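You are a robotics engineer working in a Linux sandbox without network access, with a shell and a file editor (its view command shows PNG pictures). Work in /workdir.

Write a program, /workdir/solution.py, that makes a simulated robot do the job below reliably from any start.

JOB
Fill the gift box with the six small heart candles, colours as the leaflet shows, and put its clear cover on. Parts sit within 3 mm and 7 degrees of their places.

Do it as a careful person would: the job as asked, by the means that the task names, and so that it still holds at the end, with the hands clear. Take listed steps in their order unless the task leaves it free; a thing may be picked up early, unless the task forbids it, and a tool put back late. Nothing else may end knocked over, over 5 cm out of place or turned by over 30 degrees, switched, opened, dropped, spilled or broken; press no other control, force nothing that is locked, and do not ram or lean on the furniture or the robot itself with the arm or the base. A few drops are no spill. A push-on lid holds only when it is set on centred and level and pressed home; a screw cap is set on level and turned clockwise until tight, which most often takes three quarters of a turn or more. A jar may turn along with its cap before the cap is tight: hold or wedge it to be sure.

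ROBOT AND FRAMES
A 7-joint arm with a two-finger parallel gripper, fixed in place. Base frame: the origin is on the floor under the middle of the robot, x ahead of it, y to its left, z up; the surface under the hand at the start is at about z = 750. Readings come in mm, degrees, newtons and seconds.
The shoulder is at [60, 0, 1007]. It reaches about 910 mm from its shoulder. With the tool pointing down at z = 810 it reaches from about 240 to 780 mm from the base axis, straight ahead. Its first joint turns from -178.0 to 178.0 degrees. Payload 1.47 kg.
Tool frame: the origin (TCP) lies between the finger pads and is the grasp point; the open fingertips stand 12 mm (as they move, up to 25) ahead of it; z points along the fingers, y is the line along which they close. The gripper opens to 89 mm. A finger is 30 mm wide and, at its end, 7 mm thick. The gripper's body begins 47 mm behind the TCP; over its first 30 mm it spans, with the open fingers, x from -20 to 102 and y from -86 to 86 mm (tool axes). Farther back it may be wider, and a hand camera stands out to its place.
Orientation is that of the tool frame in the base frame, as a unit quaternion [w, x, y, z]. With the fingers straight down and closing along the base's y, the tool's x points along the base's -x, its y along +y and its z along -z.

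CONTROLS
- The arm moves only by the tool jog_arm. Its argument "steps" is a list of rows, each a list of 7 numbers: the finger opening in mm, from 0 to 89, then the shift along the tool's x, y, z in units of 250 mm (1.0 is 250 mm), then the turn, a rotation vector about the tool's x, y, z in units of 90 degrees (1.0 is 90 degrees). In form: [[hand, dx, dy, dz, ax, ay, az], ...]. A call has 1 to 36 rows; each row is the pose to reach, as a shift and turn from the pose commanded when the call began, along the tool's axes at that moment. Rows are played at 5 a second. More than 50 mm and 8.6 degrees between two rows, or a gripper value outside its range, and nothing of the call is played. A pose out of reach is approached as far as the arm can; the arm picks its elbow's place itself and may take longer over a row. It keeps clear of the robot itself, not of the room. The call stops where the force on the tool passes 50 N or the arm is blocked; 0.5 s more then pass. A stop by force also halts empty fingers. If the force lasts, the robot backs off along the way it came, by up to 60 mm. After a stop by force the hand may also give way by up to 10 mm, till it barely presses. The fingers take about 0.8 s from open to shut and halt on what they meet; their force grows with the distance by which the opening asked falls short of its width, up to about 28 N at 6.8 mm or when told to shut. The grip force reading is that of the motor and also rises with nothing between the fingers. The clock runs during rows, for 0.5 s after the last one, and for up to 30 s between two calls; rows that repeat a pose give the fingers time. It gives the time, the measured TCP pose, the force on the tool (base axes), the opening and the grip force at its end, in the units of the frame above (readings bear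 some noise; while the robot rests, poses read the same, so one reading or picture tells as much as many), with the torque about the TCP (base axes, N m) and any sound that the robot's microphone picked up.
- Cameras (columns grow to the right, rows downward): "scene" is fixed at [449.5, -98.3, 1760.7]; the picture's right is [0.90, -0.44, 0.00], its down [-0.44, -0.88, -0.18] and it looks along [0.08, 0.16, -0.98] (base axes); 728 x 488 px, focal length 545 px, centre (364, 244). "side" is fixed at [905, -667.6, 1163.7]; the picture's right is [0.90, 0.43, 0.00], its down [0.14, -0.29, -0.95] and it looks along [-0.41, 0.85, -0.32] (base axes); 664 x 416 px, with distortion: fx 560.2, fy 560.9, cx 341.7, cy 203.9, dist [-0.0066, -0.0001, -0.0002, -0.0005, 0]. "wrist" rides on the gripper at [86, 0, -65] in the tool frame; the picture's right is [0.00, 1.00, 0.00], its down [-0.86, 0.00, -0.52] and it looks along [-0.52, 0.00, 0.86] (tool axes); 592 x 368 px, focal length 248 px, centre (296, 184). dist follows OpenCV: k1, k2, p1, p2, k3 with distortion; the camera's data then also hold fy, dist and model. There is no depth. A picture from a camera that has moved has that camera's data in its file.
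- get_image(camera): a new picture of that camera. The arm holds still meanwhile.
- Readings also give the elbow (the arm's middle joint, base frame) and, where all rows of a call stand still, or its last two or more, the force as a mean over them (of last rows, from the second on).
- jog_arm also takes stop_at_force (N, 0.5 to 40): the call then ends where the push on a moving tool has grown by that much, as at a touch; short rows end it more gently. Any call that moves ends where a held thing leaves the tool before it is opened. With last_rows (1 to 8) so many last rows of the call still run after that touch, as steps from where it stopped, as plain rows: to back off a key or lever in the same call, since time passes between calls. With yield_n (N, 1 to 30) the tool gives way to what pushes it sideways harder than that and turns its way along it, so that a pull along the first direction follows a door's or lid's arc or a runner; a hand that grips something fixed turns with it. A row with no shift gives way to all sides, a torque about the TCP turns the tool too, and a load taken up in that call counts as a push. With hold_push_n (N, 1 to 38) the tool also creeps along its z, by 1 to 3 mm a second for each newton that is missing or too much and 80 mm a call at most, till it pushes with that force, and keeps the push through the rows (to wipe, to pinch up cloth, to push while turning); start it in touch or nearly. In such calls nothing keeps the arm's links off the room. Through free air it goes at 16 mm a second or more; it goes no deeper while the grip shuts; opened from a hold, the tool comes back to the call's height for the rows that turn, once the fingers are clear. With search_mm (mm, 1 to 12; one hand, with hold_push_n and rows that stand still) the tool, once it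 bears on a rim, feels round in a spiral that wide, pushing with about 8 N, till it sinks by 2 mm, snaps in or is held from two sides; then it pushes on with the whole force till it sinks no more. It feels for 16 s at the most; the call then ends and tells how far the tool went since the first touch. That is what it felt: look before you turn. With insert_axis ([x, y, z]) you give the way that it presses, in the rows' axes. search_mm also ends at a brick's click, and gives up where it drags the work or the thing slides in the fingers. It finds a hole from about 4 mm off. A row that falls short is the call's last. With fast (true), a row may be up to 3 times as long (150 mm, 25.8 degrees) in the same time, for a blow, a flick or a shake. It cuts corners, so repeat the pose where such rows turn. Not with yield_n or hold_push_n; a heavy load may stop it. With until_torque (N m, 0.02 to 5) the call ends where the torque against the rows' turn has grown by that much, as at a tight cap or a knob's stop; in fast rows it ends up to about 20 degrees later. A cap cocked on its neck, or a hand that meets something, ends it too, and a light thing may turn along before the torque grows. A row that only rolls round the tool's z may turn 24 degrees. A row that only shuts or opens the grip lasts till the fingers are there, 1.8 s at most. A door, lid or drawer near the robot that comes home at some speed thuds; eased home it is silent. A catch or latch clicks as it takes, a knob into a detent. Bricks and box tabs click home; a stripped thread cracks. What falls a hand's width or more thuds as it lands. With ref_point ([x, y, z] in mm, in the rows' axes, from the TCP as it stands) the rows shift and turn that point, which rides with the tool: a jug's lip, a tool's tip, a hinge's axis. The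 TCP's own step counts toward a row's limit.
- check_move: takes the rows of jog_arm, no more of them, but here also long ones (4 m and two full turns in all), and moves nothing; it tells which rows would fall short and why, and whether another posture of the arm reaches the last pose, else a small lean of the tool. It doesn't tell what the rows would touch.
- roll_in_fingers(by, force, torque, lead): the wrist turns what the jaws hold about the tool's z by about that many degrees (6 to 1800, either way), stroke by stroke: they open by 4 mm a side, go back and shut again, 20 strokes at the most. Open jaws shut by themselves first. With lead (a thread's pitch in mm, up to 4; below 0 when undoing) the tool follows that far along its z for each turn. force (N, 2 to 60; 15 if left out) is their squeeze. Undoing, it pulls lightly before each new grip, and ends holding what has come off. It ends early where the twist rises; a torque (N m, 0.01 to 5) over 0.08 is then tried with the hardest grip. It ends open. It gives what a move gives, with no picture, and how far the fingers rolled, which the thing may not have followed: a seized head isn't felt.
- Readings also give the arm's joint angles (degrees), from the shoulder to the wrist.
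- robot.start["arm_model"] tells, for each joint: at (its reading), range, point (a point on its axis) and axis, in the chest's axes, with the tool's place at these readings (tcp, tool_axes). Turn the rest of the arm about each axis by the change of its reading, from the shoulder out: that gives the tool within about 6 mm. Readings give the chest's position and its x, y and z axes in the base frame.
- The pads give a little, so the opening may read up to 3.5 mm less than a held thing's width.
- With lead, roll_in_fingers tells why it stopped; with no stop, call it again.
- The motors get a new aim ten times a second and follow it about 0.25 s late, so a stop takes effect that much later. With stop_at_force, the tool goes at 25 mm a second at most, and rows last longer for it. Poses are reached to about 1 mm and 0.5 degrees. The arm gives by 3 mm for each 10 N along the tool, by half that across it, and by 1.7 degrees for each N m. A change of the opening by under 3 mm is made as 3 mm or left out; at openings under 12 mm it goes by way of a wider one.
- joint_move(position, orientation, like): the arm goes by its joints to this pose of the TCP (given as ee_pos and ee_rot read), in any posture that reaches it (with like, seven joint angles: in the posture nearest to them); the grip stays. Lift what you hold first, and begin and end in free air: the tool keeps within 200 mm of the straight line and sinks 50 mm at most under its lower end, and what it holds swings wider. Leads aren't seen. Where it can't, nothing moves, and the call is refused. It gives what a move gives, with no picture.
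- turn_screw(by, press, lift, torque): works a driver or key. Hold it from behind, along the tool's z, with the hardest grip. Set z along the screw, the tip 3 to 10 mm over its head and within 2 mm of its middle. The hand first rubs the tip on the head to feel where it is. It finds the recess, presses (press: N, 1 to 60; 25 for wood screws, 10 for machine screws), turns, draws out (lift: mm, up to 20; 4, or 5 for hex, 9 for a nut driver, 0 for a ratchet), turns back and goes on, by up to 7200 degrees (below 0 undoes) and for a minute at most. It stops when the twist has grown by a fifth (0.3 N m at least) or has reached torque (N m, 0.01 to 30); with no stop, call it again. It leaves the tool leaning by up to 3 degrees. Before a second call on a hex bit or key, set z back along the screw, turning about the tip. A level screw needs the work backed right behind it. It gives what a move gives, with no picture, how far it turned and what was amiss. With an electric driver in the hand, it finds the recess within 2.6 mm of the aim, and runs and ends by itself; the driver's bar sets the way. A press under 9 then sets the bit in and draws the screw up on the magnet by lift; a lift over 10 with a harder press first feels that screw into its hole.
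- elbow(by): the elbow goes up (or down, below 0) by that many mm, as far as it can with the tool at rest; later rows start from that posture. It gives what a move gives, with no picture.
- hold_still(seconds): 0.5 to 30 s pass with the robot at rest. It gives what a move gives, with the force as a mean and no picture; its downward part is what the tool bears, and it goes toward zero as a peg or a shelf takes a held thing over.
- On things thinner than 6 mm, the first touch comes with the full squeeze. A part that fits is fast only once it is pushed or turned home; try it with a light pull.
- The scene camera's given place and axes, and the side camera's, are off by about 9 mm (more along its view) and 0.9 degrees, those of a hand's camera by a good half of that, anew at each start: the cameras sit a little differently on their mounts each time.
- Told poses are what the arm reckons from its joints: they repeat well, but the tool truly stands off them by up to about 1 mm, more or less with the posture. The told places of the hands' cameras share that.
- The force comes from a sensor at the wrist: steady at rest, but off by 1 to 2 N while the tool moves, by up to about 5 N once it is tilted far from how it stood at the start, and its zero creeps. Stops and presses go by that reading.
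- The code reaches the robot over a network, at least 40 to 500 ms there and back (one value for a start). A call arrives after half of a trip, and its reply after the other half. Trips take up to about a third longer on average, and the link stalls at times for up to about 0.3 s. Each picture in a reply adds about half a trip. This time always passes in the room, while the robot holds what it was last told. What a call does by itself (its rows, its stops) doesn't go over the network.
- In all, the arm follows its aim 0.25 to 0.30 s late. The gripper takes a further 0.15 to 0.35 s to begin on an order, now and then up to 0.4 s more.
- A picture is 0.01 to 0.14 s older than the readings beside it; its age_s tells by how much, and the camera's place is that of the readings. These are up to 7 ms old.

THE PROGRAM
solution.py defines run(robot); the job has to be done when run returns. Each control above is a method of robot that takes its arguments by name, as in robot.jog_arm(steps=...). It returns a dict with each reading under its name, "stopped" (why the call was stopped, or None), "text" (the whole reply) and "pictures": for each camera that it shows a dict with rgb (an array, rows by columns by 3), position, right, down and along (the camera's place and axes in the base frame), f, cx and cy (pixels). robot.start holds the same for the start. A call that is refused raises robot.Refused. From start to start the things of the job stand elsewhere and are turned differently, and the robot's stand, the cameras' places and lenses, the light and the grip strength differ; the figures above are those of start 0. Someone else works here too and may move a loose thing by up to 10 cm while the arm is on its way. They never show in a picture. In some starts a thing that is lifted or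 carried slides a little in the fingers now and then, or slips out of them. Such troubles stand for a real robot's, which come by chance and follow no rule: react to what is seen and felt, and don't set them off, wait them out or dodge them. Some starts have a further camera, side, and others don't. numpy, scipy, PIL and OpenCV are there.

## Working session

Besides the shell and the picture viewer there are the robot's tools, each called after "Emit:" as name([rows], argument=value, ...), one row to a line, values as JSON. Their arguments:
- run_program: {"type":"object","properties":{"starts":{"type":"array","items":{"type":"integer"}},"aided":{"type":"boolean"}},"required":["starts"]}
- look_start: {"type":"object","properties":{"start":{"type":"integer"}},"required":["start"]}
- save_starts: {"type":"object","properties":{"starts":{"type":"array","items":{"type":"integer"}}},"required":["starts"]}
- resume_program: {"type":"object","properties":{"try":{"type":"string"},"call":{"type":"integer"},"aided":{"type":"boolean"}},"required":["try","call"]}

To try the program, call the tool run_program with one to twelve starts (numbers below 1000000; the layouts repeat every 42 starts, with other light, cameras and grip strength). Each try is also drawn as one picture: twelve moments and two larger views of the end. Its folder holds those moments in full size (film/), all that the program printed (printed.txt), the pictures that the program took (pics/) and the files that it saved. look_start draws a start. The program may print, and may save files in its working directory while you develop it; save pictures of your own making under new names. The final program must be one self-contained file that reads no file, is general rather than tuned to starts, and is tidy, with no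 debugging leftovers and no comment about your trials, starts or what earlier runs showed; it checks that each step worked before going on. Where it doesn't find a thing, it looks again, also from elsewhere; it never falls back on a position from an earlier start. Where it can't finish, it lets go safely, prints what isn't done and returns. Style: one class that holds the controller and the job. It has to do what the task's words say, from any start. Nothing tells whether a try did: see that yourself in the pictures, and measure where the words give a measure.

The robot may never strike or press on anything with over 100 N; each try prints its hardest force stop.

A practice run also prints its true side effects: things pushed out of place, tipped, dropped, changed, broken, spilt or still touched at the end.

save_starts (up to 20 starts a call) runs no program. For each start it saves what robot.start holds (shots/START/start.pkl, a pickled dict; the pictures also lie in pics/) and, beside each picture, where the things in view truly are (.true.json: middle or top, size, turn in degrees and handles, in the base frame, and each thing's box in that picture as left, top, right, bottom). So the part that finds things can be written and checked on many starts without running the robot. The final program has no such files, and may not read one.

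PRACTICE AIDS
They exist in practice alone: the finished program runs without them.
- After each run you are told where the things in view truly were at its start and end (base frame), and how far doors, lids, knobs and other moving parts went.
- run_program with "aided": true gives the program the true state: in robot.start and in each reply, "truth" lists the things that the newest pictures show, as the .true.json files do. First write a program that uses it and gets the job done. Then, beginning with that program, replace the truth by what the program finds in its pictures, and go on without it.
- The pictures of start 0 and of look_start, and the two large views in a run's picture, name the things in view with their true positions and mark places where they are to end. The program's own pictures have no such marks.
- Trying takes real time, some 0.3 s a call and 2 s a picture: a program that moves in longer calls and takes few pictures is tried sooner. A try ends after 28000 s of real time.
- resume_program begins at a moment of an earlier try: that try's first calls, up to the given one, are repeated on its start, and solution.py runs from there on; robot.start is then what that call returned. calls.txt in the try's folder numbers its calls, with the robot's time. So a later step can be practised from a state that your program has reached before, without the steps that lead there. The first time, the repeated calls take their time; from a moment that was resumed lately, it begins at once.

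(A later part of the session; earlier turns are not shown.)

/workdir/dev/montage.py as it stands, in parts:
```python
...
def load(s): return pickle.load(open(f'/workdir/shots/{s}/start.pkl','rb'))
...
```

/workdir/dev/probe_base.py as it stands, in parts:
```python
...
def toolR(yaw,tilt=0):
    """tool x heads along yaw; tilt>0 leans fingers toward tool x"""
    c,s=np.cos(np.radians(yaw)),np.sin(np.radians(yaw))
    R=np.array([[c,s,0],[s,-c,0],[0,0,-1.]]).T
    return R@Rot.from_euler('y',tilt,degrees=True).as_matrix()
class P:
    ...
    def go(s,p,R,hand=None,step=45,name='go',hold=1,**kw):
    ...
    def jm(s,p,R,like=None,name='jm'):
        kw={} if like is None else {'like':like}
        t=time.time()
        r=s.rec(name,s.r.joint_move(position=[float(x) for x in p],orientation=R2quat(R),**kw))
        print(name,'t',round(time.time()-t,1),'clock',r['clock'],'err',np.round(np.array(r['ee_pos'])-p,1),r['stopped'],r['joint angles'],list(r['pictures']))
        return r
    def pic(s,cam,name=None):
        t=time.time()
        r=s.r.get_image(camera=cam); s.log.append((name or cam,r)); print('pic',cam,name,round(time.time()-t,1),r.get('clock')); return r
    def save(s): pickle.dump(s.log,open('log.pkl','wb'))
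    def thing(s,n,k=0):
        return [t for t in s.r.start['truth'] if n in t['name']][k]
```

Emit:
run_program(starts=[23], aided=true)

```text
start 23: the program ran to its end; ended at 7 s after 7 calls; force stops 0; side effects: none; picture: runs/004_start23/film.png
truly, at the start (base frame, mm): heart gift box middle [729.0, 28.0, 759.0], turned -46.0 degrees; small red heart candle middle [564.0, 144.0, 762.0], turned 69.0 degrees; small purple heart candle middle [624.0, 313.0, 762.0], turned -28.0 degrees; small teal heart candle middle [502.0, 55.0, 762.0], turned -132.0 degrees; small teal heart candle middle [493.0, 214.0, 762.0], turned 117.0 degrees; small red heart candle middle [602.0, -46.0, 762.0], turned -137.0 degrees; small purple heart candle middle [648.0, 229.0, 762.0], turned -167.0 degrees; clear gift box cover middle [843.0, -158.0, 780.0], turned 43.0 degrees
truly, at the end (base frame, mm): heart gift box middle [729.0, 28.0, 759.0], turned -46.0 degrees; small red heart candle middle [564.0, 144.0, 762.0], turned 69.0 degrees; small purple heart candle middle [624.0, 313.0, 762.0], turned -28.0 degrees; small teal heart candle middle [502.0, 55.0, 762.0], turned -132.0 degrees; small teal heart candle middle [493.0, 214.0, 762.0], turned 117.0 degrees; small red heart candle middle [602.0, -46.0, 762.0], turned -137.0 degrees; small purple heart candle middle [648.0, 229.0, 762.0], turned -167.0 degrees; clear gift box cover middle [843.0, -158.0, 780.0], turned 43.0 degrees; gift box leaflet middle [921.0, 130.0, 883.0], turned -43.0 degrees; toy frog middle [600.0, 463.0, 814.0], turned -59.0 degrees
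: [47.0, 46.0, 24.0], 'yaw': -28.0, 'tilt': 0, 'foot_top_z': [750.0, 774.0]}, {'name': 'small teal heart candle', 'centre': [502.0, 55.0, 762.0], 'size': [47.0, 46.0, 24.0], 'yaw': -132.0, 'tilt': 0, 'foot_top_z': [750.0, 774.0]}, {'name': 'small teal heart candle', 'centre': [493.0, 214.0, 762.0], 'size': [47.0, 46.0, 24.0], 'yaw': 117.0, 'tilt': 0, 'foot_top_z': [750.0, 774.0]}, {'name': 'small red heart candle', 'centre': [602.0, -46.0, 762.0], 'size': [47.0, 46.0, 24.0], 'yaw': -137.0, 'tilt': 0, 'foot_top_z': [750.0, 774.0]}, {'name': 'small purple heart candle', 'centre': [648.0, 229.0, 762.0], 'size': [47.0, 46.0, 24.0], 'yaw': -167.0, 'tilt': 0, 'foot_top_z': [750.0, 774.0]}, {'name': 'clear gift box cover', 'centre': [843.0, -158.0, 780.0], 'size': [219.0, 149.0, 60.0], 'yaw': 43.0, 'tilt': 0, 'foot_top_z': [750.0, 810.0]}]
go 5 t 1.1 clock 2.0 err [ 0.   0.2 -0.2] [0.04 0.23 0.04] None F [0.2, 0.2, -0.1] w 88.7 0.1 [-75.1, -15.8, 56.3, 120.1, 13.8, 69.5, 175.4] []
clock: 2.0
ee_pos: [480.0, -99.8, 999.8]
ee_rot: [-0.002, 0.174, 0.985, 0.0]
contact_force: [0.2, 0.2, -0.1]
wrist_torque: [-0.04, 0.03, 0.0]
grip_width: 88.7
finger_force: 0.1
joint angles: [-75.1, -15.8, 56.3, 120.1, 13.8, 69.5, 175.4]
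elbow: [88.8, 61.1, 1297.0]
joints allow a turn about the tool's z of: [40.0, -360.0]
chest position: [-0.1, -0.1, 1006.9]
chest axes: [[1.0, 0.0, 0.0], [0.0, 1.0, 0.0], [0.0, 0.0, 1.0]]
dict_keys(['stopped', 'text', 'clock', 'ee_pos', 'ee_rot', 'contact_force', 'wrist_torque', 'grip_width', 'finger_force', 'joint angles', 'elbow', "joints allow a turn about the tool's z of", 'chest position', 'chest axes', 'truth', 'pictures'])
pic wrist None 0.4 None
taken
dict_keys(['stopped', 'text', 'taken', 'truth', 'pictures'])
would fall short: row 1 (row 1: joint 7 at its end (1 is at the shoulder); short by 98.0 mm and 0.0 degrees; no clear posture reaches the last pose from here)
dict_keys(['stopped', 'text', 'would fall short', 'truth', 'pictures'])
jm t 2.1 clock 6.4 err [-0.5 -0.2 -0.6] None [3.5, 3.2, 2.7, 124.9, -0.2, 51.8, 6.2] []
clock: 6.4
ee_pos: [519.5, 49.8, 899.4]
ee_rot: [0.0, 1.0, 0.001, 0.001]
contact_force: [-0.3, -0.1, -0.2]
wrist_torque: [0.01, -0.05, 0.01]
grip_width: 88.7
finger_force: 0.1
joint angles: [3.5, 3.2, 2.7, 124.9, -0.2, 51.8, 6.2]
elbow: [127.8, 7.0, 1296.9]
chest position: [-0.1, -0.1, 1006.9]
chest axes: [[1.0, 0.0, 0.0], [0.0, 1.0, 0.0], [0.0, 0.0, 1.0]]
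pic wrist None 0.5 None
pic scene None 0.7 None
pic side None 0.5 None
```

```bash
cd /workdir; ls -R runs/004_start23 | head -50; cat runs/004_start23/calls.txt | cut -c1-300; python3 - <<'E'
import pickle,numpy as np
np.set_printoptions(precision=4,suppress=True,linewidth=150)
for s in [0,1,2,23]:
    m=pickle.load(open(f'shots/{s}/start.pkl','rb'))['arm_model']
    print(m)
E
```

```text
runs/004_start23:
calls.txt
film
film.png
log.pkl
pics
printed.txt
solution.py

runs/004_start23/film:
00_0s.png
01_0s.png
02_6s.png
03_6s.png
04_6s.png
05_6s.png
06_7s.png
07_7s.png
08_7s.png
09_7s.png
10_7s.png
11_7s.png

runs/004_start23/pics:
000_scene.json
000_scene.png
000_side.json
000_side.png
000_wrist.json
000_wrist.png
002_wrist.json
002_wrist.png
006_wrist.json
006_wrist.png
007_scene.json
007_scene.png
008_side.json
008_side.png
1 2.0 s jog_arm
2 2.1 s get_image
3 2.3 s check_move
4 6.4 s joint_move
5 6.5 s get_image
6 6.7 s get_image
7 6.8 s get_image
{'at': [84.31, -42.53, -61.95, 118.72, -36.8, 85.67, -146.6], 'range': [[-175.0, 175.0], [-116.0, 118.0], [-175.0, 175.0], [-3.0, 181.0], [-175.0, 175.0], [-95.0, 178.0], [-175.0, 175.0]], 'point': [[60.0, 0.0, 0.0], [60.0, 0.0, 0.0], [40.4, -197.1, 215.9], [88.3, -183.6, 232.6], [402.8, -31.7, 268.7], [402.8, -31.7, 268.7], [466.3, 10.1, 171.7]], 'axis': [[0.0, 0.0, 1.0], [-0.9951, 0.0992, 0.0], [-0.067, -0.6727, 0.7369], [-0.4035, 0.6937, 0.5966], [0.8325, 0.5489, -0.0753], [-0.5505, 0.8348, -0.0008], [0.0006, -0.0006, -1.0]], 'slides': [False, False, False, False, False, False, False], 'tcp': [466.4, 10.0, 21.9], 'tool_axes': [[-1.0, 0.0, -0.0006], [0.0, 1.0, -0.0006], [0.0006, -0.0006, -1.0]]}
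{'at': [93.34, -33.97, -58.69, 119.0, -28.91, 81.47, -135.69], 'range': [[-175.0, 175.0], [-116.0, 118.0], [-175.0, 175.0], [-3.0, 181.0], [-175.0, 175.0], [-95.0, 178.0], [-175.0, 175.0]], 'point': [[60.0, 0.0, 0.0], [60.0, 0.0, 0.0], [69.5, -163.4, 243.0], [113.0, -138.2, 258.2], [388.9, 78.4, 274.7], [388.9, 78.4, 274.7], [443.4, 131.4, 177.7]], 'axis': [[0.0, 0.0, 1.0], [-0.9983, -0.0583, 0.0], [0.0326, -0.5578, 0.8293], [-0.5601, 0.677, 0.4774], [0.7082, 0.6903, -0.148], [-0.6981, 0.716, -0.0008], [0.0008, -0.0003, -1.0]], 'slides': [False, False, False, False, False, False, False], 'tcp': [443.5, 131.4, 27.9], 'tool_axes': [[-1.0, 0.0006, -0.0008], [0.0006, 1.0, -0.0003], [0.0008, -0.0003, -1.0]]}
{'at': [54.64, -11.54, 0.55, 117.59, 0.09, 74.05, -124.94], 'range': [[-175.0, 175.0], [-116.0, 118.0], [-175.0, 175.0], [-3.0, 181.0], [-175.0, 175.0], [-95.0, 178.0], [-175.0, 175.0]], 'point': [[60.0, 0.0, 0.0], [60.0, 0.0, 0.0], [26.1, -47.8, 287.1], [55.4, -5.6, 297.6], [255.7, 282.2, 277.4], [255.7, 282.2, 277.4], [299.1, 344.4, 180.3]], 'axis': [[0.0, 0.0, 1.0], [-0.8155, 0.5787, 0.0], [-0.1158, -0.1632, 0.9798], [-0.8209, 0.5711, -0.0019], [0.5493, 0.7886, -0.2764], [-0.8206, 0.5714, -0.0004], [-0.0005, -0.0015, -1.0]], 'slides': [False, False, False, False, False, False, False], 'tcp': [299.0, 344.2, 30.5], 'tool_axes': [[-1.0, -0.0016, 0.0005], [-0.0016, 1.0, -0.0015], [-0.0005, -0.0015, -1.0]]}
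{'at': [-25.88, -0.74, -0.99, 99.48, -0.01, 81.13, 153.09], 'range': [[-175.0, 175.0], [-116.0, 118.0], [-175.0, 175.0], [-3.0, 181.0], [-175.0, 175.0], [-95.0, 178.0], [-175.0, 175.0]], 'point': [[60.0, 0.0, 0.0], [60.0, 0.0, 0.0], [56.6, 1.7, 293.0], [103.4, -22.1, 293.7], [415.9, -180.4, 318.2], [415.9, -180.4, 318.2], [483.9, -214.9, 221.4]], 'axis': [[0.0, 0.0, 1.0], [0.4365, 0.8997, 0.0], [-0.0116, 0.0056, 0.9999], [0.452, 0.892, 0.0002], [0.8817, -0.4467, -0.1519], [0.452, 0.892, 0.0001], [0.002, -0.0009, -1.0]], 'slides': [False, False, False, False, False, False, False], 'tcp': [484.2, -215.0, 71.6], 'tool_axes': [[-1.0, -0.0006, -0.002], [-0.0006, 1.0, -0.0009], [0.002, -0.0009, -1.0]]}
```

View /workdir/runs/004_start23/film.png

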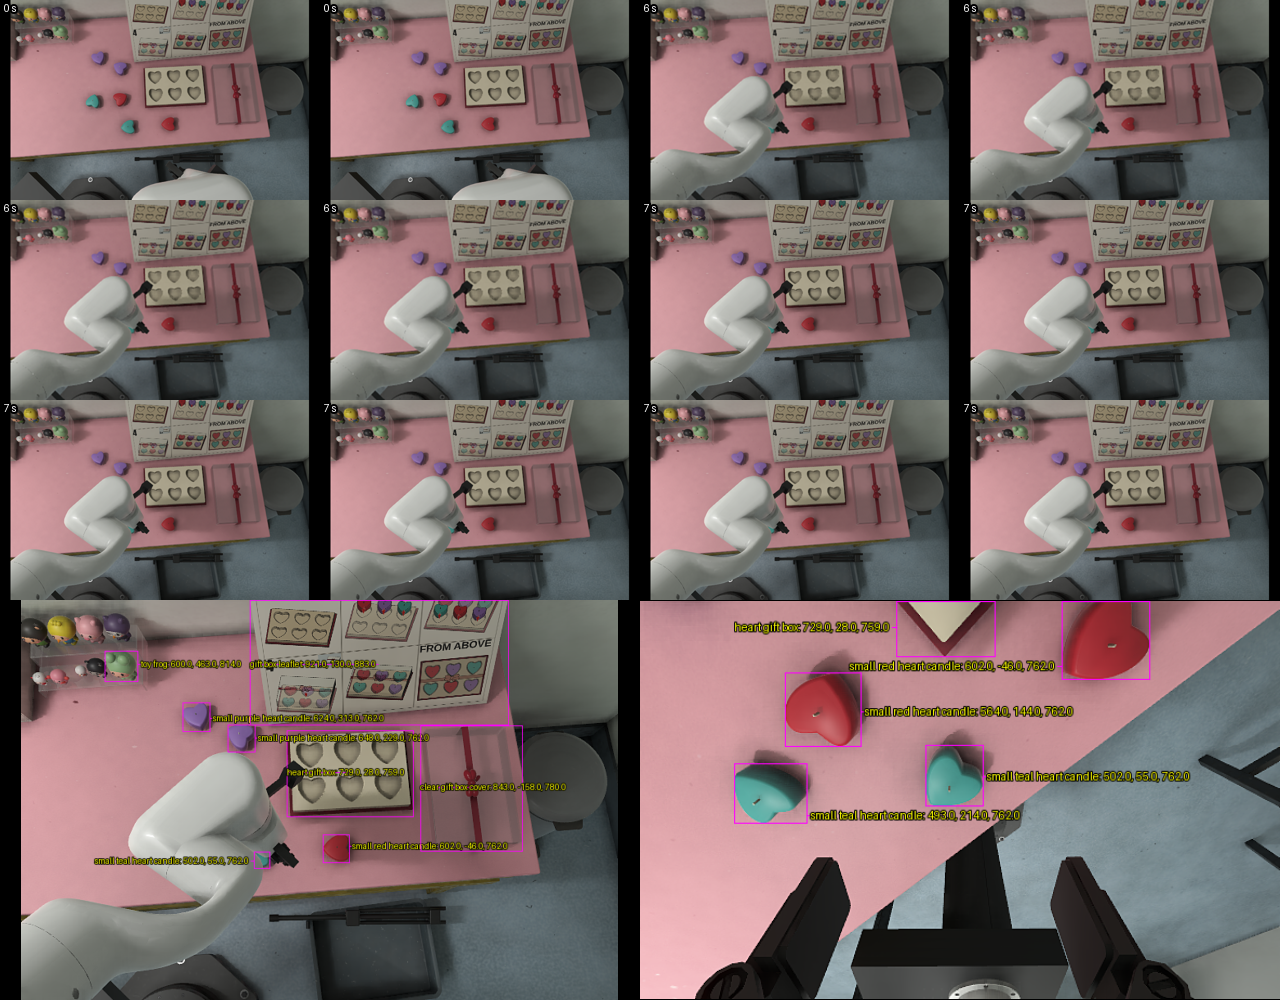

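```bash
cd /workdir; cat > dev/kin.py <<'E'
import numpy as np,pickle
from scipy.spatial.transform import Rotation as Rot
class Arm:
    def __init__(s,start):
        m=start['arm_model']
        s.q0=np.radians(m['at']); s.lim=np.radians(m['range'])
        C=np.array(start['chest axes']).T; o=np.array(start['chest position'])
        s.pt=np.array(m['point'])@C.T+o; s.ax=np.array(m['axis'])@C.T
        s.ax/=np.linalg.norm(s.ax,axis=1)[:,None]
        s.tcp=C@np.array(m['tcp'])+o; s.R=C@np.array(m['tool_axes']).T
    def fk(s,q):
        R=np.eye(3);t=np.zeros(3);P=[];A=[]
        for i in range(7):
            p=R@s.pt[i]+t;a=R@s.ax[i];P.append(p);A.append(a)
            D=Rot.from_rotvec(a*(q[i]-s.q0[i])).as_matrix()
            R=D@R;t=D@(t-p)+p
        return R@s.tcp+t,R@s.R,np.array(P),np.array(A)
if __name__=='__main__':
    np.set_printoptions(precision=3,suppress=True,linewidth=150)
    for k in [0,2,23]:
        a=Arm(pickle.load(open(f'/workdir/shots/{k}/start.pkl','rb')))
        for x in a.fk(np.zeros(7)): print(x)
        print(a.fk(np.radians([3.5, 3.2, 2.7, 124.9, -0.2, 51.8, 6.2]))[0])
E
python3 dev/kin.py
```

```text
[ -40.903   -0.005 1889.292]
[[-1.     0.001 -0.   ]
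 [-0.001 -1.    -0.   ]
 [-0.    -0.     1.   ]]
[[  60.1      0.124 1007.   ]
 [  60.1      0.124 1007.   ]
 [  60.079    0.076 1299.994]
 [ 112.573    0.1   1300.012]
 [  35.108    0.048 1642.483]
 [  35.108    0.048 1642.483]
 [ -40.904    0.009 1739.492]]
[[ 0.     0.     1.   ]
 [-0.     1.     0.   ]
 [-0.    -0.     1.   ]
 [-0.     1.     0.   ]
 [-0.    -0.     1.   ]
 [-0.001  1.     0.   ]
 [-0.    -0.     1.   ]]
[519.896  50.032 899.623]
[ -41.254   -0.185 1889.455]
[[-1.  0. -0.]
 [-0. -1. -0.]
 [-0. -0.  1.]]
[[  59.9     -0.076 1007.1  ]
 [  59.9     -0.076 1007.1  ]
 [  59.919   -0.092 1300.12 ]
 [ 112.355   -0.048 1300.13 ]
 [  34.821   -0.099 1642.688]
 [  34.821   -0.099 1642.688]
 [ -41.194   -0.154 1739.654]]
[[ 0.  0.  1.]
 [-0.  1.  0.]
 [-0. -0.  1.]
 [-0.  1.  0.]
 [-0. -0.  1.]
 [-0.  1. -0.]
 [-0. -0.  1.]]
[519.868  49.687 899.784]
[ -41.074   -0.169 1889.236]
[[-1.  0.  0.]
 [-0. -1.  0.]
 [ 0.  0.  1.]]
[[  59.9     -0.076 1006.9  ]
 [  59.9     -0.076 1006.9  ]
 [  59.883   -0.031 1299.925]
 [ 112.392   -0.088 1299.947]
 [  34.946   -0.056 1642.463]
 [  34.946   -0.056 1642.463]
 [ -41.085   -0.136 1739.436]]
[[ 0.  0.  1.]
 [-0.  1.  0.]
 [ 0. -0.  1.]
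 [-0.  1. -0.]
 [-0.  0.  1.]
 [-0.  1. -0.]
 [ 0.  0.  1.]]
[519.762  49.719 899.548]
```

```bash
cd /workdir; cp dev/probe_base.py solution.py; cat >> solution.py <<'E'
CAM=np.array([86,0,-65.]); AL=np.array([-0.517,0,0.856])
def view(s,pt,yaw,tilt,dist,name):
    R=toolR(yaw,tilt); p=np.array(pt,float)-R@(CAM+AL*dist)
    s.go(p,R,name=name); s.pic('wrist',name)
def run(robot):
    s=P(robot)
    try:
        s.jm([450,50,950],toolR(0),like=[0,0,0,100,0,80,0])
        b=s.thing('heart gift box')['centre'][:2]+[769]
        for yaw,tilt,d in [(-90,0,220),(-45,0,200),(0,0,180),(47,0,200),(47,25,200),(90,0,180),(137,0,200),(137,15,260),(47,0,300)]:
            view(s,b,yaw,tilt,d,'box')
        c=s.thing('red',1)['centre'][:2]+[769]
        for yaw,tilt,d in [(130,0,170),(60,0,170),(0,0,170),(0,25,170),(-60,0,170),(-130,0,170)]:
            view(s,c,yaw,tilt,d,'candle')
        s.go([500,50,950],toolR(0))
        c=s.thing('cover')['centre'][:2]+[795]
        for yaw,tilt,d in [(-130,0,200),(-90,0,200),(-43,0,180),(-43,25,220),(0,10,200),(47,0,200)]:
            view(s,c,yaw,tilt,d,'cover')
        s.go([400,380,900],toolR(45))
        for h in [89,70,55,45,30,15,0]:
            s.go([400,380,790],toolR(45),hand=h,hold=6)
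            s.pic('wrist','open%d'%h)
            s.go([400,380,755],toolR(45),hand=h,step=3,stop_at_force=3,name='touch')
            print('TOUCH',h,s.last['ee_pos'],s.last['grip_width'])
            s.go([400,380,790],toolR(45))
        s.pic('side');s.pic('scene')
    finally:
        s.save()
E
```

```text
(no output)
```

Emit:
run_program(starts=[24], aided=true)

```text
start 24: the program ran to its end; ended at 117 s after 75 calls; force stops 0; side effects: none; picture: runs/005_start24/film.png
truly, at the start (base frame, mm): heart gift box middle [545.0, 134.0, 759.0], turned -41.0 degrees; small red heart candle middle [495.0, -34.0, 762.0], turned -1.0 degrees; small purple heart candle middle [497.0, 415.0, 762.0], turned 94.0 degrees; small teal heart candle middle [425.0, 42.0, 762.0], turned -172.0 degrees; small teal heart candle middle [341.0, 225.0, 762.0], turned -111.0 degrees; small red heart candle middle [416.0, 267.0, 762.0], turned -111.0 degrees; small purple heart candle middle [315.0, 114.0, 762.0], turned 39.0 degrees; clear gift box cover middle [693.0, -92.0, 780.0], turned 47.0 degrees; gift box leaflet middle [790.0, 183.0, 883.0], turned -43.0 degrees
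truly, at the end (base frame, mm): heart gift box middle [545.0, 134.0, 759.0], turned -41.0 degrees; small red heart candle middle [495.0, -34.0, 762.0], turned -1.0 degrees; small purple heart candle middle [497.0, 415.0, 762.0], turned 94.0 degrees; small teal heart candle middle [425.0, 42.0, 762.0], turned -172.0 degrees; small teal heart candle middle [341.0, 225.0, 762.0], turned -111.0 degrees; small red heart candle middle [416.0, 267.0, 762.0], turned -111.0 degrees; small purple heart candle middle [315.0, 114.0, 762.0], turned 39.0 degrees; clear gift box cover middle [693.0, -92.0, 780.0], turned 47.0 degrees; toy frog middle [459.0, 534.0, 814.0], turned -59.0 degrees; toy mouse middle [427.0, 574.0, 803.0], turned -59.0 degrees; toy duck middle [404.0, 600.0, 792.0], turned -53.0 degrees; toy owl middle [503.0, 575.0, 846.0], turned -59.0 degrees; clear display stand middle [430.0, 608.0, 783.0], turned -45.0 degrees; toy crab middle [369.0, 618.0, 797.0], turned -53.0 degrees; toy pig middle [468.0, 608.0, 847.0], turned -59.0 degrees; toy lamb middle [343.0, 644.0, 796.0], turned -53.0 degrees
pic wrist open45 0.5 None
touch 13 t 1.5 clock 96.8 err [-0.1  0.2 18.4] [ 0.11  0.04 -0.03] stopped in row 8: the force on the tool changed by as much as was asked; the commanded pose now lies on the row's line, as far along as the tool got F [-0.5, -0.3, 0.7] w 44.8 0.1 [15.2, 29.5, 34.0, 118.4, -25.5, 39.3, 20.9] []
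TOUCH 45 [399.9, 380.2, 773.4] 44.8
go 2 t 1.0 clock 97.9 err [ 0.8 -0.2  0.5] [ 0.21  0.09 -0.03] None F [0.1, 0.0, -0.1] w 44.8 0.0 [14.1, 27.4, 35.4, 118.3, -23.6, 41.2, 19.4] []
go 7 t 1.3 clock 100.1 err [-0.7  0.1 -0.8] [-0.32 -0.13 -0.03] None F [-0.1, 0.0, 0.0] w 30.0 0.0 [14.7, 27.4, 35.0, 118.3, -24.1, 41.4, 20.2] []
pic wrist open30 0.5 None
touch 13 t 1.5 clock 102.7 err [-0.4  0.4 20. ] [-0.32 -0.13 -0.03] stopped in row 7: the force on the tool changed by as much as was asked; the commanded pose now lies on the row's line, as far along as the tool got F [0.2, -0.4, 0.4] w 30.0 0.0 [15.7, 29.3, 33.7, 118.2, -25.5, 39.8, 21.1] []
TOUCH 30 [399.6, 380.4, 775.0] 30.0
go 2 t 0.9 clock 103.9 err [ 0.7 -0.2  0. ] [ 0.21  0.09 -0.03] None F [-0.1, -0.1, -0.2] w 30.0 0.1 [14.3, 27.3, 35.1, 118.4, -23.5, 41.0, 19.4] []
go 7 t 1.2 clock 106.1 err [-0.4 -0.8 -0.2] [ 0.21  0.09 -0.03] None F [0.0, 0.1, -0.1] w 14.8 0.1 [14.2, 27.2, 35.2, 118.6, -23.5, 40.9, 19.5] []
pic wrist open15 0.5 None
touch 13 t 1.3 clock 108.6 err [ 0.  -0.7 20. ] [ 0.21  0.09 -0.03] stopped in row 7: the force on the tool changed by as much as was asked; the commanded pose now lies on the row's line, as far along as the tool got F [0.1, 0.4, 0.5] w 14.8 0.0 [15.3, 29.1, 33.8, 118.6, -25.0, 39.3, 20.5] []
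TOUCH 15 [400.0, 379.3, 775.0] 14.8
go 2 t 1.0 clock 109.8 err [-0.3  0.7  0.8] [-0.32 -0.13 -0.03] None F [0.0, 0.1, -0.3] w 14.8 0.0 [15.0, 27.3, 34.8, 118.1, -23.7, 41.6, 19.9] []
go 7 t 1.5 clock 112.0 err [ 0.1 -0.2 -0.8] [ 0.21  0.09 -0.03] None F [0.0, 0.0, 0.0] w 0.0 22.7 [14.6, 27.4, 34.9, 118.4, -23.4, 40.9, 19.4] []
pic wrist open0 0.5 None
touch 13 t 1.7 clock 114.5 err [ 0.5  0.1 19.3] [ 0.21  0.09 -0.03] stopped in row 7: the force on the tool changed by as much as was asked; the commanded pose now lies on the row's line, as far along as the tool got F [0.1, 0.2, 0.5] w 0.0 22.5 [15.6, 29.2, 33.5, 118.4, -25.0, 39.2, 20.4] []
TOUCH 0 [400.5, 380.1, 774.3] 0.0
go 2 t 1.1 clock 115.7 err [-0.4  0.5  0.1] [-0.26  0.02 -0.03] None F [-0.2, 0.0, -0.1] w 0.0 22.6 [15.2, 27.2, 34.5, 118.2, -23.6, 41.3, 19.8] []
pic side None 0.7 None
pic scene None 0.8 None
```

```bash
cd /workdir; grep -v '^pic' runs/005_start24/printed.txt | cut -c1-220 | head -60; cat > dev/mont.py <<'E'
import pickle,sys,numpy as np,cv2
def montage(ims,n,path,scale=1):
    ims=[cv2.resize(i,None,fx=scale,fy=scale,interpolation=cv2.INTER_CUBIC) if scale!=1 else i for i in ims]
    H=max(i.shape[0] for i in ims);W=max(i.shape[1] for i in ims)
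    M=np.zeros((H*((len(ims)+n-1)//n),W*n,3),np.uint8)
    for k,i in enumerate(ims): M[k//n*H:k//n*H+i.shape[0],k%n*W:k%n*W+i.shape[1]]=i
    cv2.imwrite(path,M[...,::-1])
def shots(run):
    log=pickle.load(open(f'/workdir/runs/{run}/log.pkl','rb')); out=[]; last=None
    for n,r in log:
        if 'ee_pos' in r: last=r
        if n!='start':
            for c,p in r['pictures'].items(): out.append((n,c,p,last,r.get('truth')))
    return out
E
python3 - <<'E'
import sys; sys.path.insert(0,'dev')
from mont import *
S=shots('005_start24')
for n in ['box','candle','cover','open']:
    montage([p['rgb'] for m,c,p,l,t in S if m.startswith(n)],3,f'dev/v/{n}.png')
E
```

```text
jm t 2.4 clock 3.8 err [-0.1  0.2  0.1] None [4.3, -13.4, 2.8, 133.9, 0.9, 59.6, 6.4] []
box 13 t 2.2 clock 7.2 err [ 0.5 -0.4 -0.3] [-0.08  0.08  0.16] None F [-0.2, 0.0, 0.1] w 88.8 0.1 [5.6, 10.1, 7.0, 117.5, -1.6, 52.6, 103.6] []
box 7 t 1.3 clock 9.8 err [ 0.2 -0.7  0.5] [-0.11  0.04  0.18] None F [-0.1, -0.1, -0.1] w 88.8 0.0 [3.0, 14.2, 11.3, 115.2, -3.6, 51.0, 61.5] []
box 7 t 1.3 clock 12.4 err [ 0.   0.2 -0.4] [ 0.    0.23 -0.11] None F [-0.1, 0.0, -0.2] w 88.8 0.0 [-0.5, 15.7, 16.6, 117.0, -6.1, 47.9, 19.5] []
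box 7 t 1.4 clock 14.9 err [ 0.1  0.2 -0.2] [ 0.05 -0.11 -0.29] None F [0.0, 0.0, -0.2] w 88.8 0.0 [-4.8, 16.3, 22.7, 113.6, -8.0, 51.7, -25.2] []
box 5 t 1.3 clock 17.1 err [-0.4 -0.2  0.3] [-0.18 -0.12  0.29] None F [0.2, 0.0, 0.1] w 88.8 0.0 [-15.8, 0.2, 27.5, 140.4, 37.5, 23.0, -67.7] []
box 8 t 1.7 clock 19.9 err [ 0.3  0.1 -0.2] [-0.08 -0.08 -0.16] None F [-0.2, 0.0, -0.1] w 88.8 0.0 [-10.6, 16.2, 28.2, 117.7, -10.3, 48.2, -66.5] []
box 7 t 1.5 clock 22.5 err [0.  0.2 0.2] [-0.3  -0.13  0.07] None F [-0.1, 0.1, 0.2] w 88.8 0.0 [-16.5, 13.0, 35.2, 119.6, -9.7, 49.8, -112.7] []
box 3 t 1.0 clock 24.2 err [-0.4  0.3  0.4] [0.04 0.17 0.09] None F [-0.1, 0.0, -0.2] w 88.8 0.1 [-21.5, 17.0, 36.2, 104.2, 2.9, 70.4, -124.0] []
box 13 t 2.0 clock 28.0 err [ 0.2 -0.1 -0.7] [ 0.05 -0.11 -0.18] None F [-0.2, 0.0, 0.0] w 88.8 0.0 [-0.9, 19.8, 23.6, 94.3, -8.3, 67.7, -22.6] []
candle 12 t 2.0 clock 31.6 err [-0.1  0.1  0.4] [ 0.06 -0.15 -0.2 ] None F [-0.2, -0.1, 0.1] w 88.8 0.0 [-0.9, 6.6, 38.3, 131.7, -6.1, 43.3, -88.5] []
candle 10 t 1.8 clock 34.8 err [-0.2 -0.1 -0.2] [-0.17  0.3   0.25] None F [-0.1, 0.1, 0.0] w 88.8 0.1 [4.9, 6.3, 32.3, 131.8, -5.0, 42.7, -19.1] []
candle 9 t 1.8 clock 37.8 err [ 0.1  0.2 -0.7] [ 0.   -0.23  0.  ] None F [0.0, 0.0, 0.1] w 88.8 0.1 [9.4, 6.4, 27.5, 131.2, -4.1, 43.4, 39.7] []
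candle 5 t 1.1 clock 39.9 err [ 0.1 -0.5  0.3] [ 0.11 -0.18  0.02] None F [-0.1, -0.1, 0.3] w 88.8 0.1 [9.7, -5.6, 32.2, 150.9, -42.6, 20.0, 80.9] []
candle 10 t 1.6 clock 43.1 err [0.1 0.4 0.9] [0.11 0.2  0.1 ] None F [0.1, 0.0, 0.0] w 88.8 0.0 [8.4, 5.8, 28.6, 131.8, -4.3, 43.2, 100.1] []
candle 10 t 1.6 clock 46.3 err [ 0.6  0.1 -0. ] [-0.06 -0.15 -0.16] None F [-0.1, 0.0, 0.0] w 88.8 0.1 [13.2, 5.4, 23.6, 132.1, -3.0, 42.9, 168.8] []
go 18 t 2.7 clock 51.1 err [-0.6 -0.3 -0.6] [-0.34  0.11  0.  ] None F [-0.1, 0.1, 0.1] w 88.8 0.1 [0.4, -4.1, 6.0, 124.5, 0.2, 59.5, 6.4] []
cover 18 t 2.7 clock 55.5 err [-0.4 -0.1 -1.5] [-0.41  0.06  0.1 ] None F [-0.3, 0.4, 0.1] w 88.8 0.1 [-4.7, 35.3, -7.0, 78.9, 4.6, 66.4, 117.9] []
cover 7 t 1.4 clock 58.0 err [-0.3 -0.2  0.1] [-0.    0.16  0.08] None F [0.1, -0.1, 0.0] w 88.8 0.0 [-9.3, 37.5, -0.6, 74.9, 0.2, 67.6, 80.2] []
cover 7 t 1.4 clock 60.6 err [0.5 0.4 0.2] [ 0.04  0.11 -0.18] None F [-0.2, -0.2, -0.6] w 88.8 0.0 [-13.6, 39.3, 7.3, 75.1, -5.1, 65.8, 37.0] []
cover 5 t 1.2 clock 62.8 err [-0.5  0.4  0.6] [ 0.19 -0.26  0.03] None F [0.0, -0.2, 0.1] w 88.8 0.2 [-2.6, 19.1, -0.7, 107.2, -25.7, 37.0, 58.2] []
cover 7 t 1.5 clock 65.4 err [ 0.7 -0.8 -0.3] [-0.23 -0.02 -0.02] None F [0.0, -0.1, 0.0] w 88.8 0.0 [-22.0, 29.8, 16.4, 91.4, -8.8, 50.2, -3.3] []
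cover 7 t 1.6 clock 68.0 err [-0.3  0.6  0.5] [-0.11 -0.05 -0.03] None F [0.0, -0.1, -0.2] w 88.8 0.0 [-21.8, 41.2, 22.7, 71.8, -15.8, 69.9, -45.8] []
go 14 t 2.2 clock 72.1 err [0.7 0.4 1.7] [ 0.02  0.26 -0.03] None F [0.1, -0.1, 0.0] w 88.8 0.0 [7.3, 15.6, 43.8, 113.7, -13.1, 55.5, 12.6] []
go 9 t 1.8 clock 74.7 err [-0.7  0.   0.2] [0.   0.   0.08] None F [-0.1, 0.0, 0.1] w 88.8 0.1 [13.4, 27.6, 36.3, 118.3, -24.5, 41.5, 20.3] []
touch 13 t 1.9 clock 78.1 err [0.2 0.3 7.3] [0.   0.   0.08] stopped in row 11: the force on the tool changed by as much as was asked; the commanded pose now lies on the row's line, as far along as the tool got F [-0.2, 
TOUCH 89 [400.2, 380.3, 762.3] 88.8
go 2 t 1.0 clock 79.3 err [ 0.  -0.3  0.4] [0.   0.   0.08] None F [-0.2, -0.2, -0.1] w 88.8 0.1 [13.6, 27.5, 36.0, 118.3, -24.2, 41.4, 20.1] []
go 7 t 1.3 clock 81.5 err [ 0.1 -0.2 -0.7] [0.   0.   0.08] None F [-0.3, -0.1, 0.0] w 70.0 0.0 [13.7, 27.7, 35.9, 118.3, -24.3, 41.3, 20.2] []
touch 13 t 1.7 clock 84.5 err [-0.3  0.  13.7] [0.   0.   0.08] stopped in row 9: the force on the tool changed by as much as was asked; the commanded pose now lies on the row's line, as far along as the tool got F [-0.5
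TOUCH 70 [399.7, 380.0, 768.7] 70.0
go 2 t 0.9 clock 85.7 err [ 0.3  0.  -0.1] [ 0.04 -0.11 -0.39] None F [0.0, -0.1, -0.2] w 70.0 0.0 [13.8, 27.7, 35.8, 118.1, -24.1, 41.6, 19.5] []
go 7 t 1.3 clock 87.9 err [ 0.3  0.1 -0.2] [ 0.04 -0.11  0.08] None F [0.0, -0.1, -0.2] w 54.8 0.2 [13.9, 27.7, 35.7, 118.1, -24.0, 41.5, 20.0] []
touch 13 t 1.6 clock 90.7 err [ 0.2  0.6 17.1] [ 0.04 -0.11  0.08] stopped in row 8: the force on the tool changed by as much as was asked; the commanded pose now lies on the row's line, as far along as the tool got F [-
TOUCH 55 [400.2, 380.6, 772.1] 54.8
go 2 t 1.0 clock 91.9 err [-0.7 -0.7  0.1] [-0.19  0.17  0.08] None F [-0.2, 0.1, -0.2] w 54.8 0.1 [14.1, 27.2, 35.4, 118.7, -24.1, 40.9, 20.2] []
go 7 t 1.2 clock 94.1 err [ 0.   0.1 -0.2] [ 0.21  0.09 -0.03] None F [-0.1, -0.1, -0.2] w 44.8 0.1 [14.0, 27.4, 35.5, 118.4, -23.8, 41.1, 19.7] []
touch 13 t 1.5 clock 96.8 err [-0.1  0.2 18.4] [ 0.11  0.04 -0.03] stopped in row 8: the force on the tool changed by as much as was asked; the commanded pose now lies on the row's line, as far along as the tool got F [-
TOUCH 45 [399.9, 380.2, 773.4] 44.8
go 2 t 1.0 clock 97.9 err [ 0.8 -0.2  0.5] [ 0.21  0.09 -0.03] None F [0.1, 0.0, -0.1] w 44.8 0.0 [14.1, 27.4, 35.4, 118.3, -23.6, 41.2, 19.4] []
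go 7 t 1.3 clock 100.1 err [-0.7  0.1 -0.8] [-0.32 -0.13 -0.03] None F [-0.1, 0.0, 0.0] w 30.0 0.0 [14.7, 27.4, 35.0, 118.3, -24.1, 41.4, 20.2] []
touch 13 t 1.5 clock 102.7 err [-0.4  0.4 20. ] [-0.32 -0.13 -0.03] stopped in row 7: the force on the tool changed by as much as was asked; the commanded pose now lies on the row's line, as far along as the tool got F [
TOUCH 30 [399.6, 380.4, 775.0] 30.0
go 2 t 0.9 clock 103.9 err [ 0.7 -0.2  0. ] [ 0.21  0.09 -0.03] None F [-0.1, -0.1, -0.2] w 30.0 0.1 [14.3, 27.3, 35.1, 118.4, -23.5, 41.0, 19.4] []
go 7 t 1.2 clock 106.1 err [-0.4 -0.8 -0.2] [ 0.21  0.09 -0.03] None F [0.0, 0.1, -0.1] w 14.8 0.1 [14.2, 27.2, 35.2, 118.6, -23.5, 40.9, 19.5] []
touch 13 t 1.3 clock 108.6 err [ 0.  -0.7 20. ] [ 0.21  0.09 -0.03] stopped in row 7: the force on the tool changed by as much as was asked; the commanded pose now lies on the row's line, as far along as the tool got F [
TOUCH 15 [400.0, 379.3, 775.0] 14.8
go 2 t 1.0 clock 109.8 err [-0.3  0.7  0.8] [-0.32 -0.13 -0.03] None F [0.0, 0.1, -0.3] w 14.8 0.0 [15.0, 27.3, 34.8, 118.1, -23.7, 41.6, 19.9] []
go 7 t 1.5 clock 112.0 err [ 0.1 -0.2 -0.8] [ 0.21  0.09 -0.03] None F [0.0, 0.0, 0.0] w 0.0 22.7 [14.6, 27.4, 34.9, 118.4, -23.4, 40.9, 19.4] []
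touch 13 t 1.7 clock 114.5 err [ 0.5  0.1 19.3] [ 0.21  0.09 -0.03] stopped in row 7: the force on the tool changed by as much as was asked; the commanded pose now lies on the row's line, as far along as the tool got F [
TOUCH 0 [400.5, 380.1, 774.3] 0.0
go 2 t 1.1 clock 115.7 err [-0.4  0.5  0.1] [-0.26  0.02 -0.03] None F [-0.2, 0.0, -0.1] w 0.0 22.6 [15.2, 27.2, 34.5, 118.2, -23.6, 41.3, 19.8] []
```

View /workdir/dev/v/box.png

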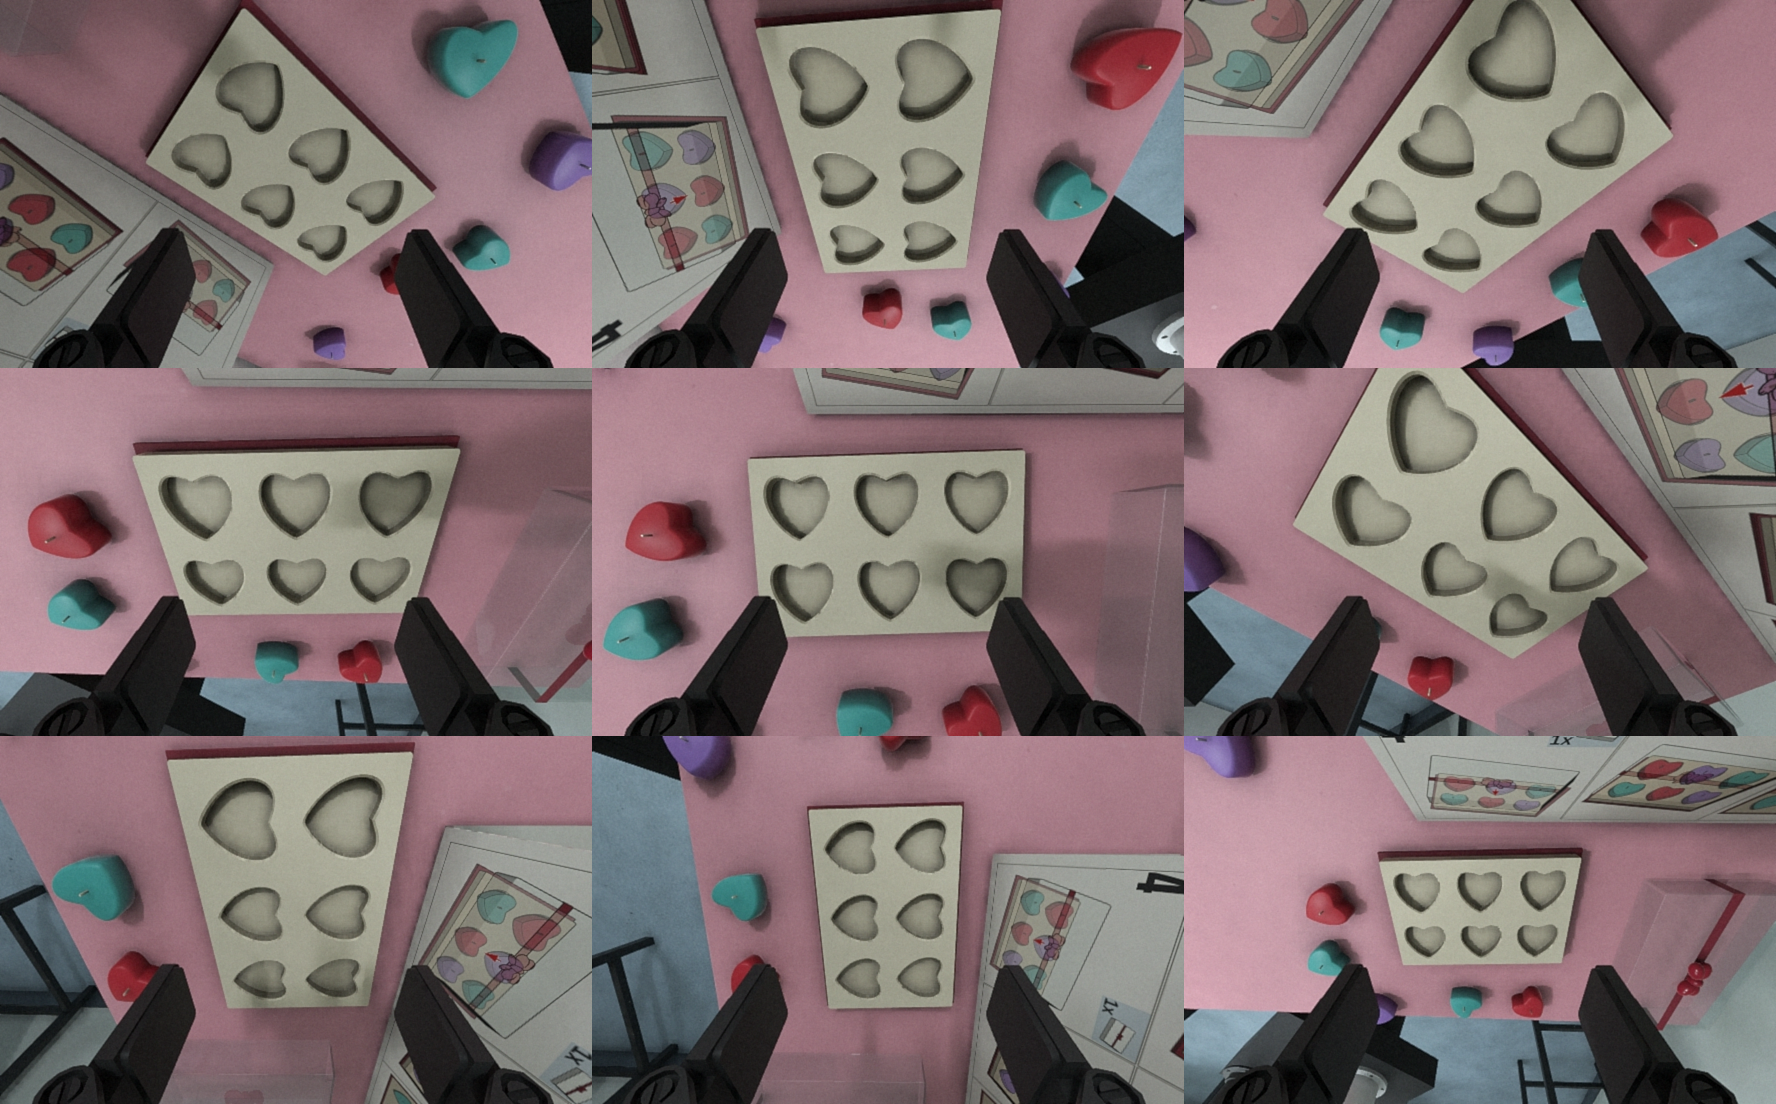

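View /workdir/dev/v/candle.png

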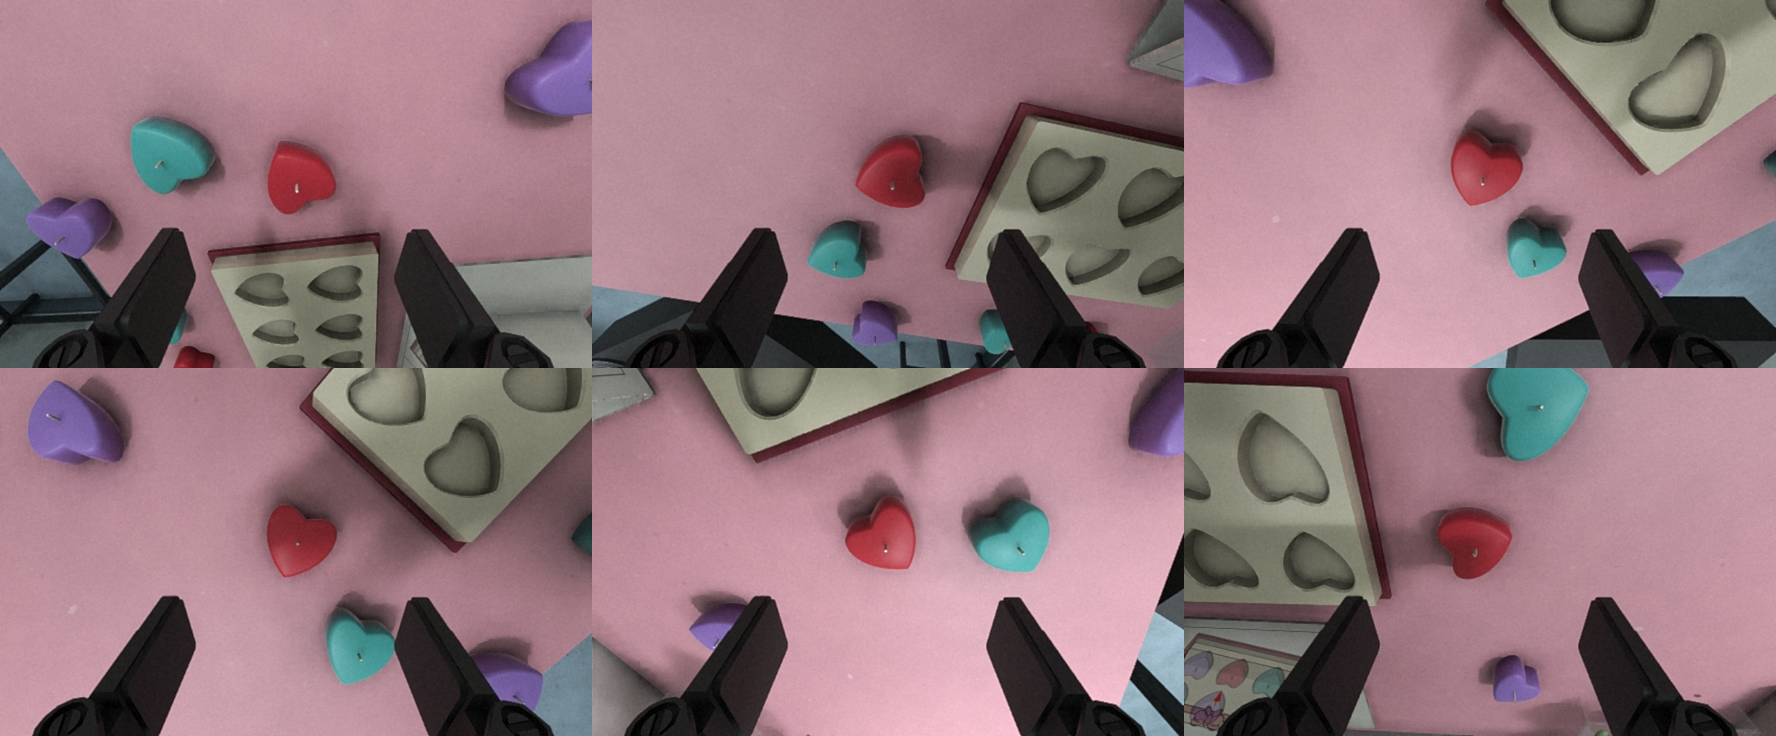

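View /workdir/dev/v/cover.png

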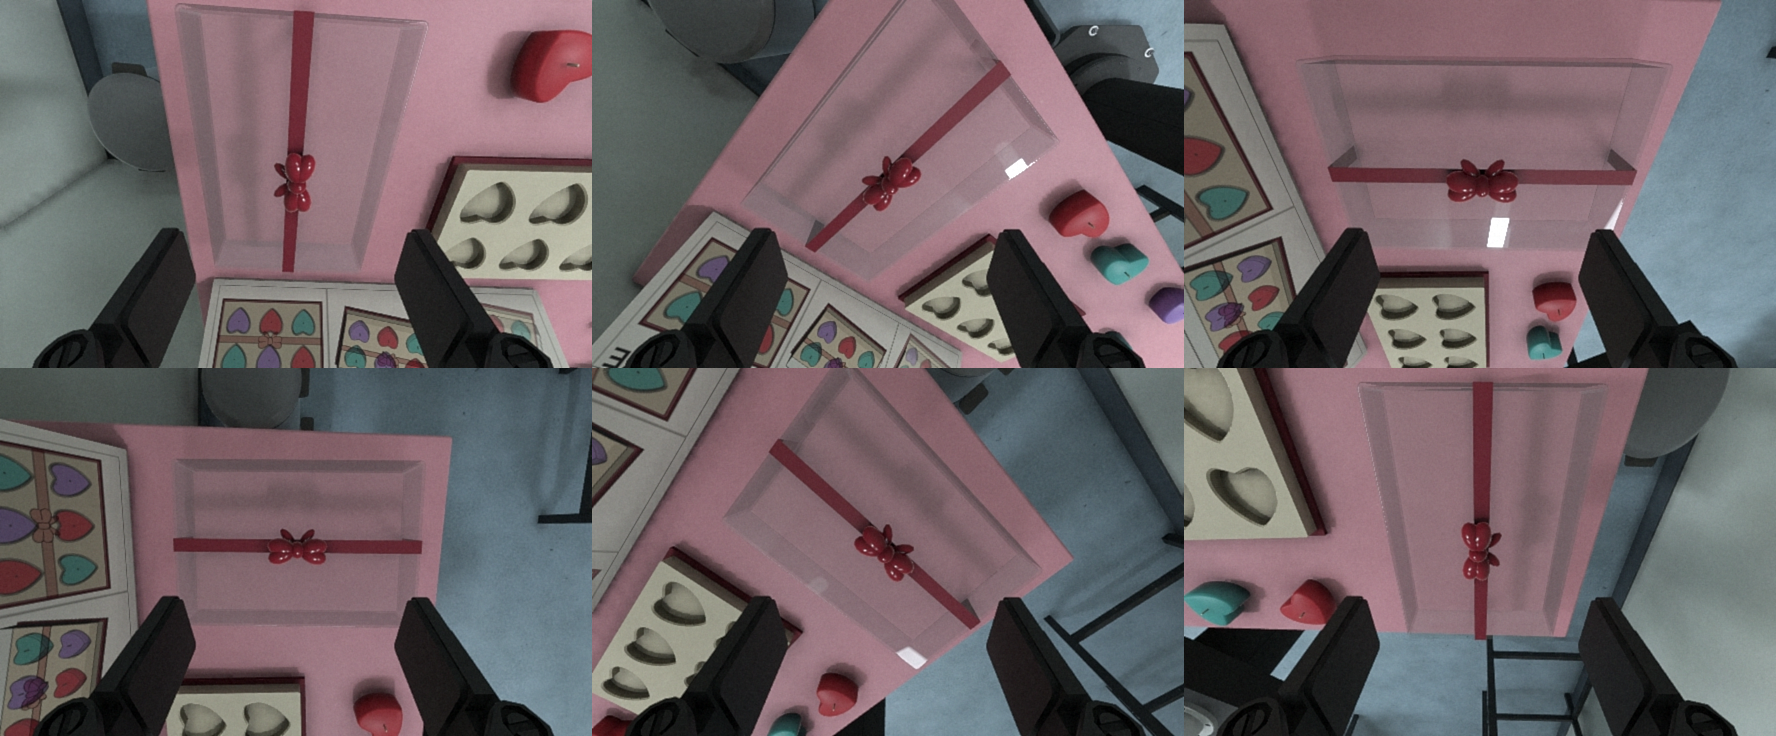

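```bash
cd /workdir; python3 - <<'E'
import sys; sys.path.insert(0,'dev')
from mont import *
S=shots('005_start24')
B=[p['rgb'] for m,c,p,l,t in S if m=='box']; C=[p['rgb'] for m,c,p,l,t in S if m=='candle']; V=[p['rgb'] for m,c,p,l,t in S if m=='cover']
ims=[B[2][0:150,230:430],C[2][0:150,392:592],B[1][0:150,392:592],C[5][0:150,250:450],V[2][110:260,200:400],V[0][110:260,200:400],V[2][110:260,120:320],B[1][130:280,0:200], C[3][0:150,0:200]]
montage(ims,3,'dev/v/a.png',3.2)
E
```

```text
(no output)
```

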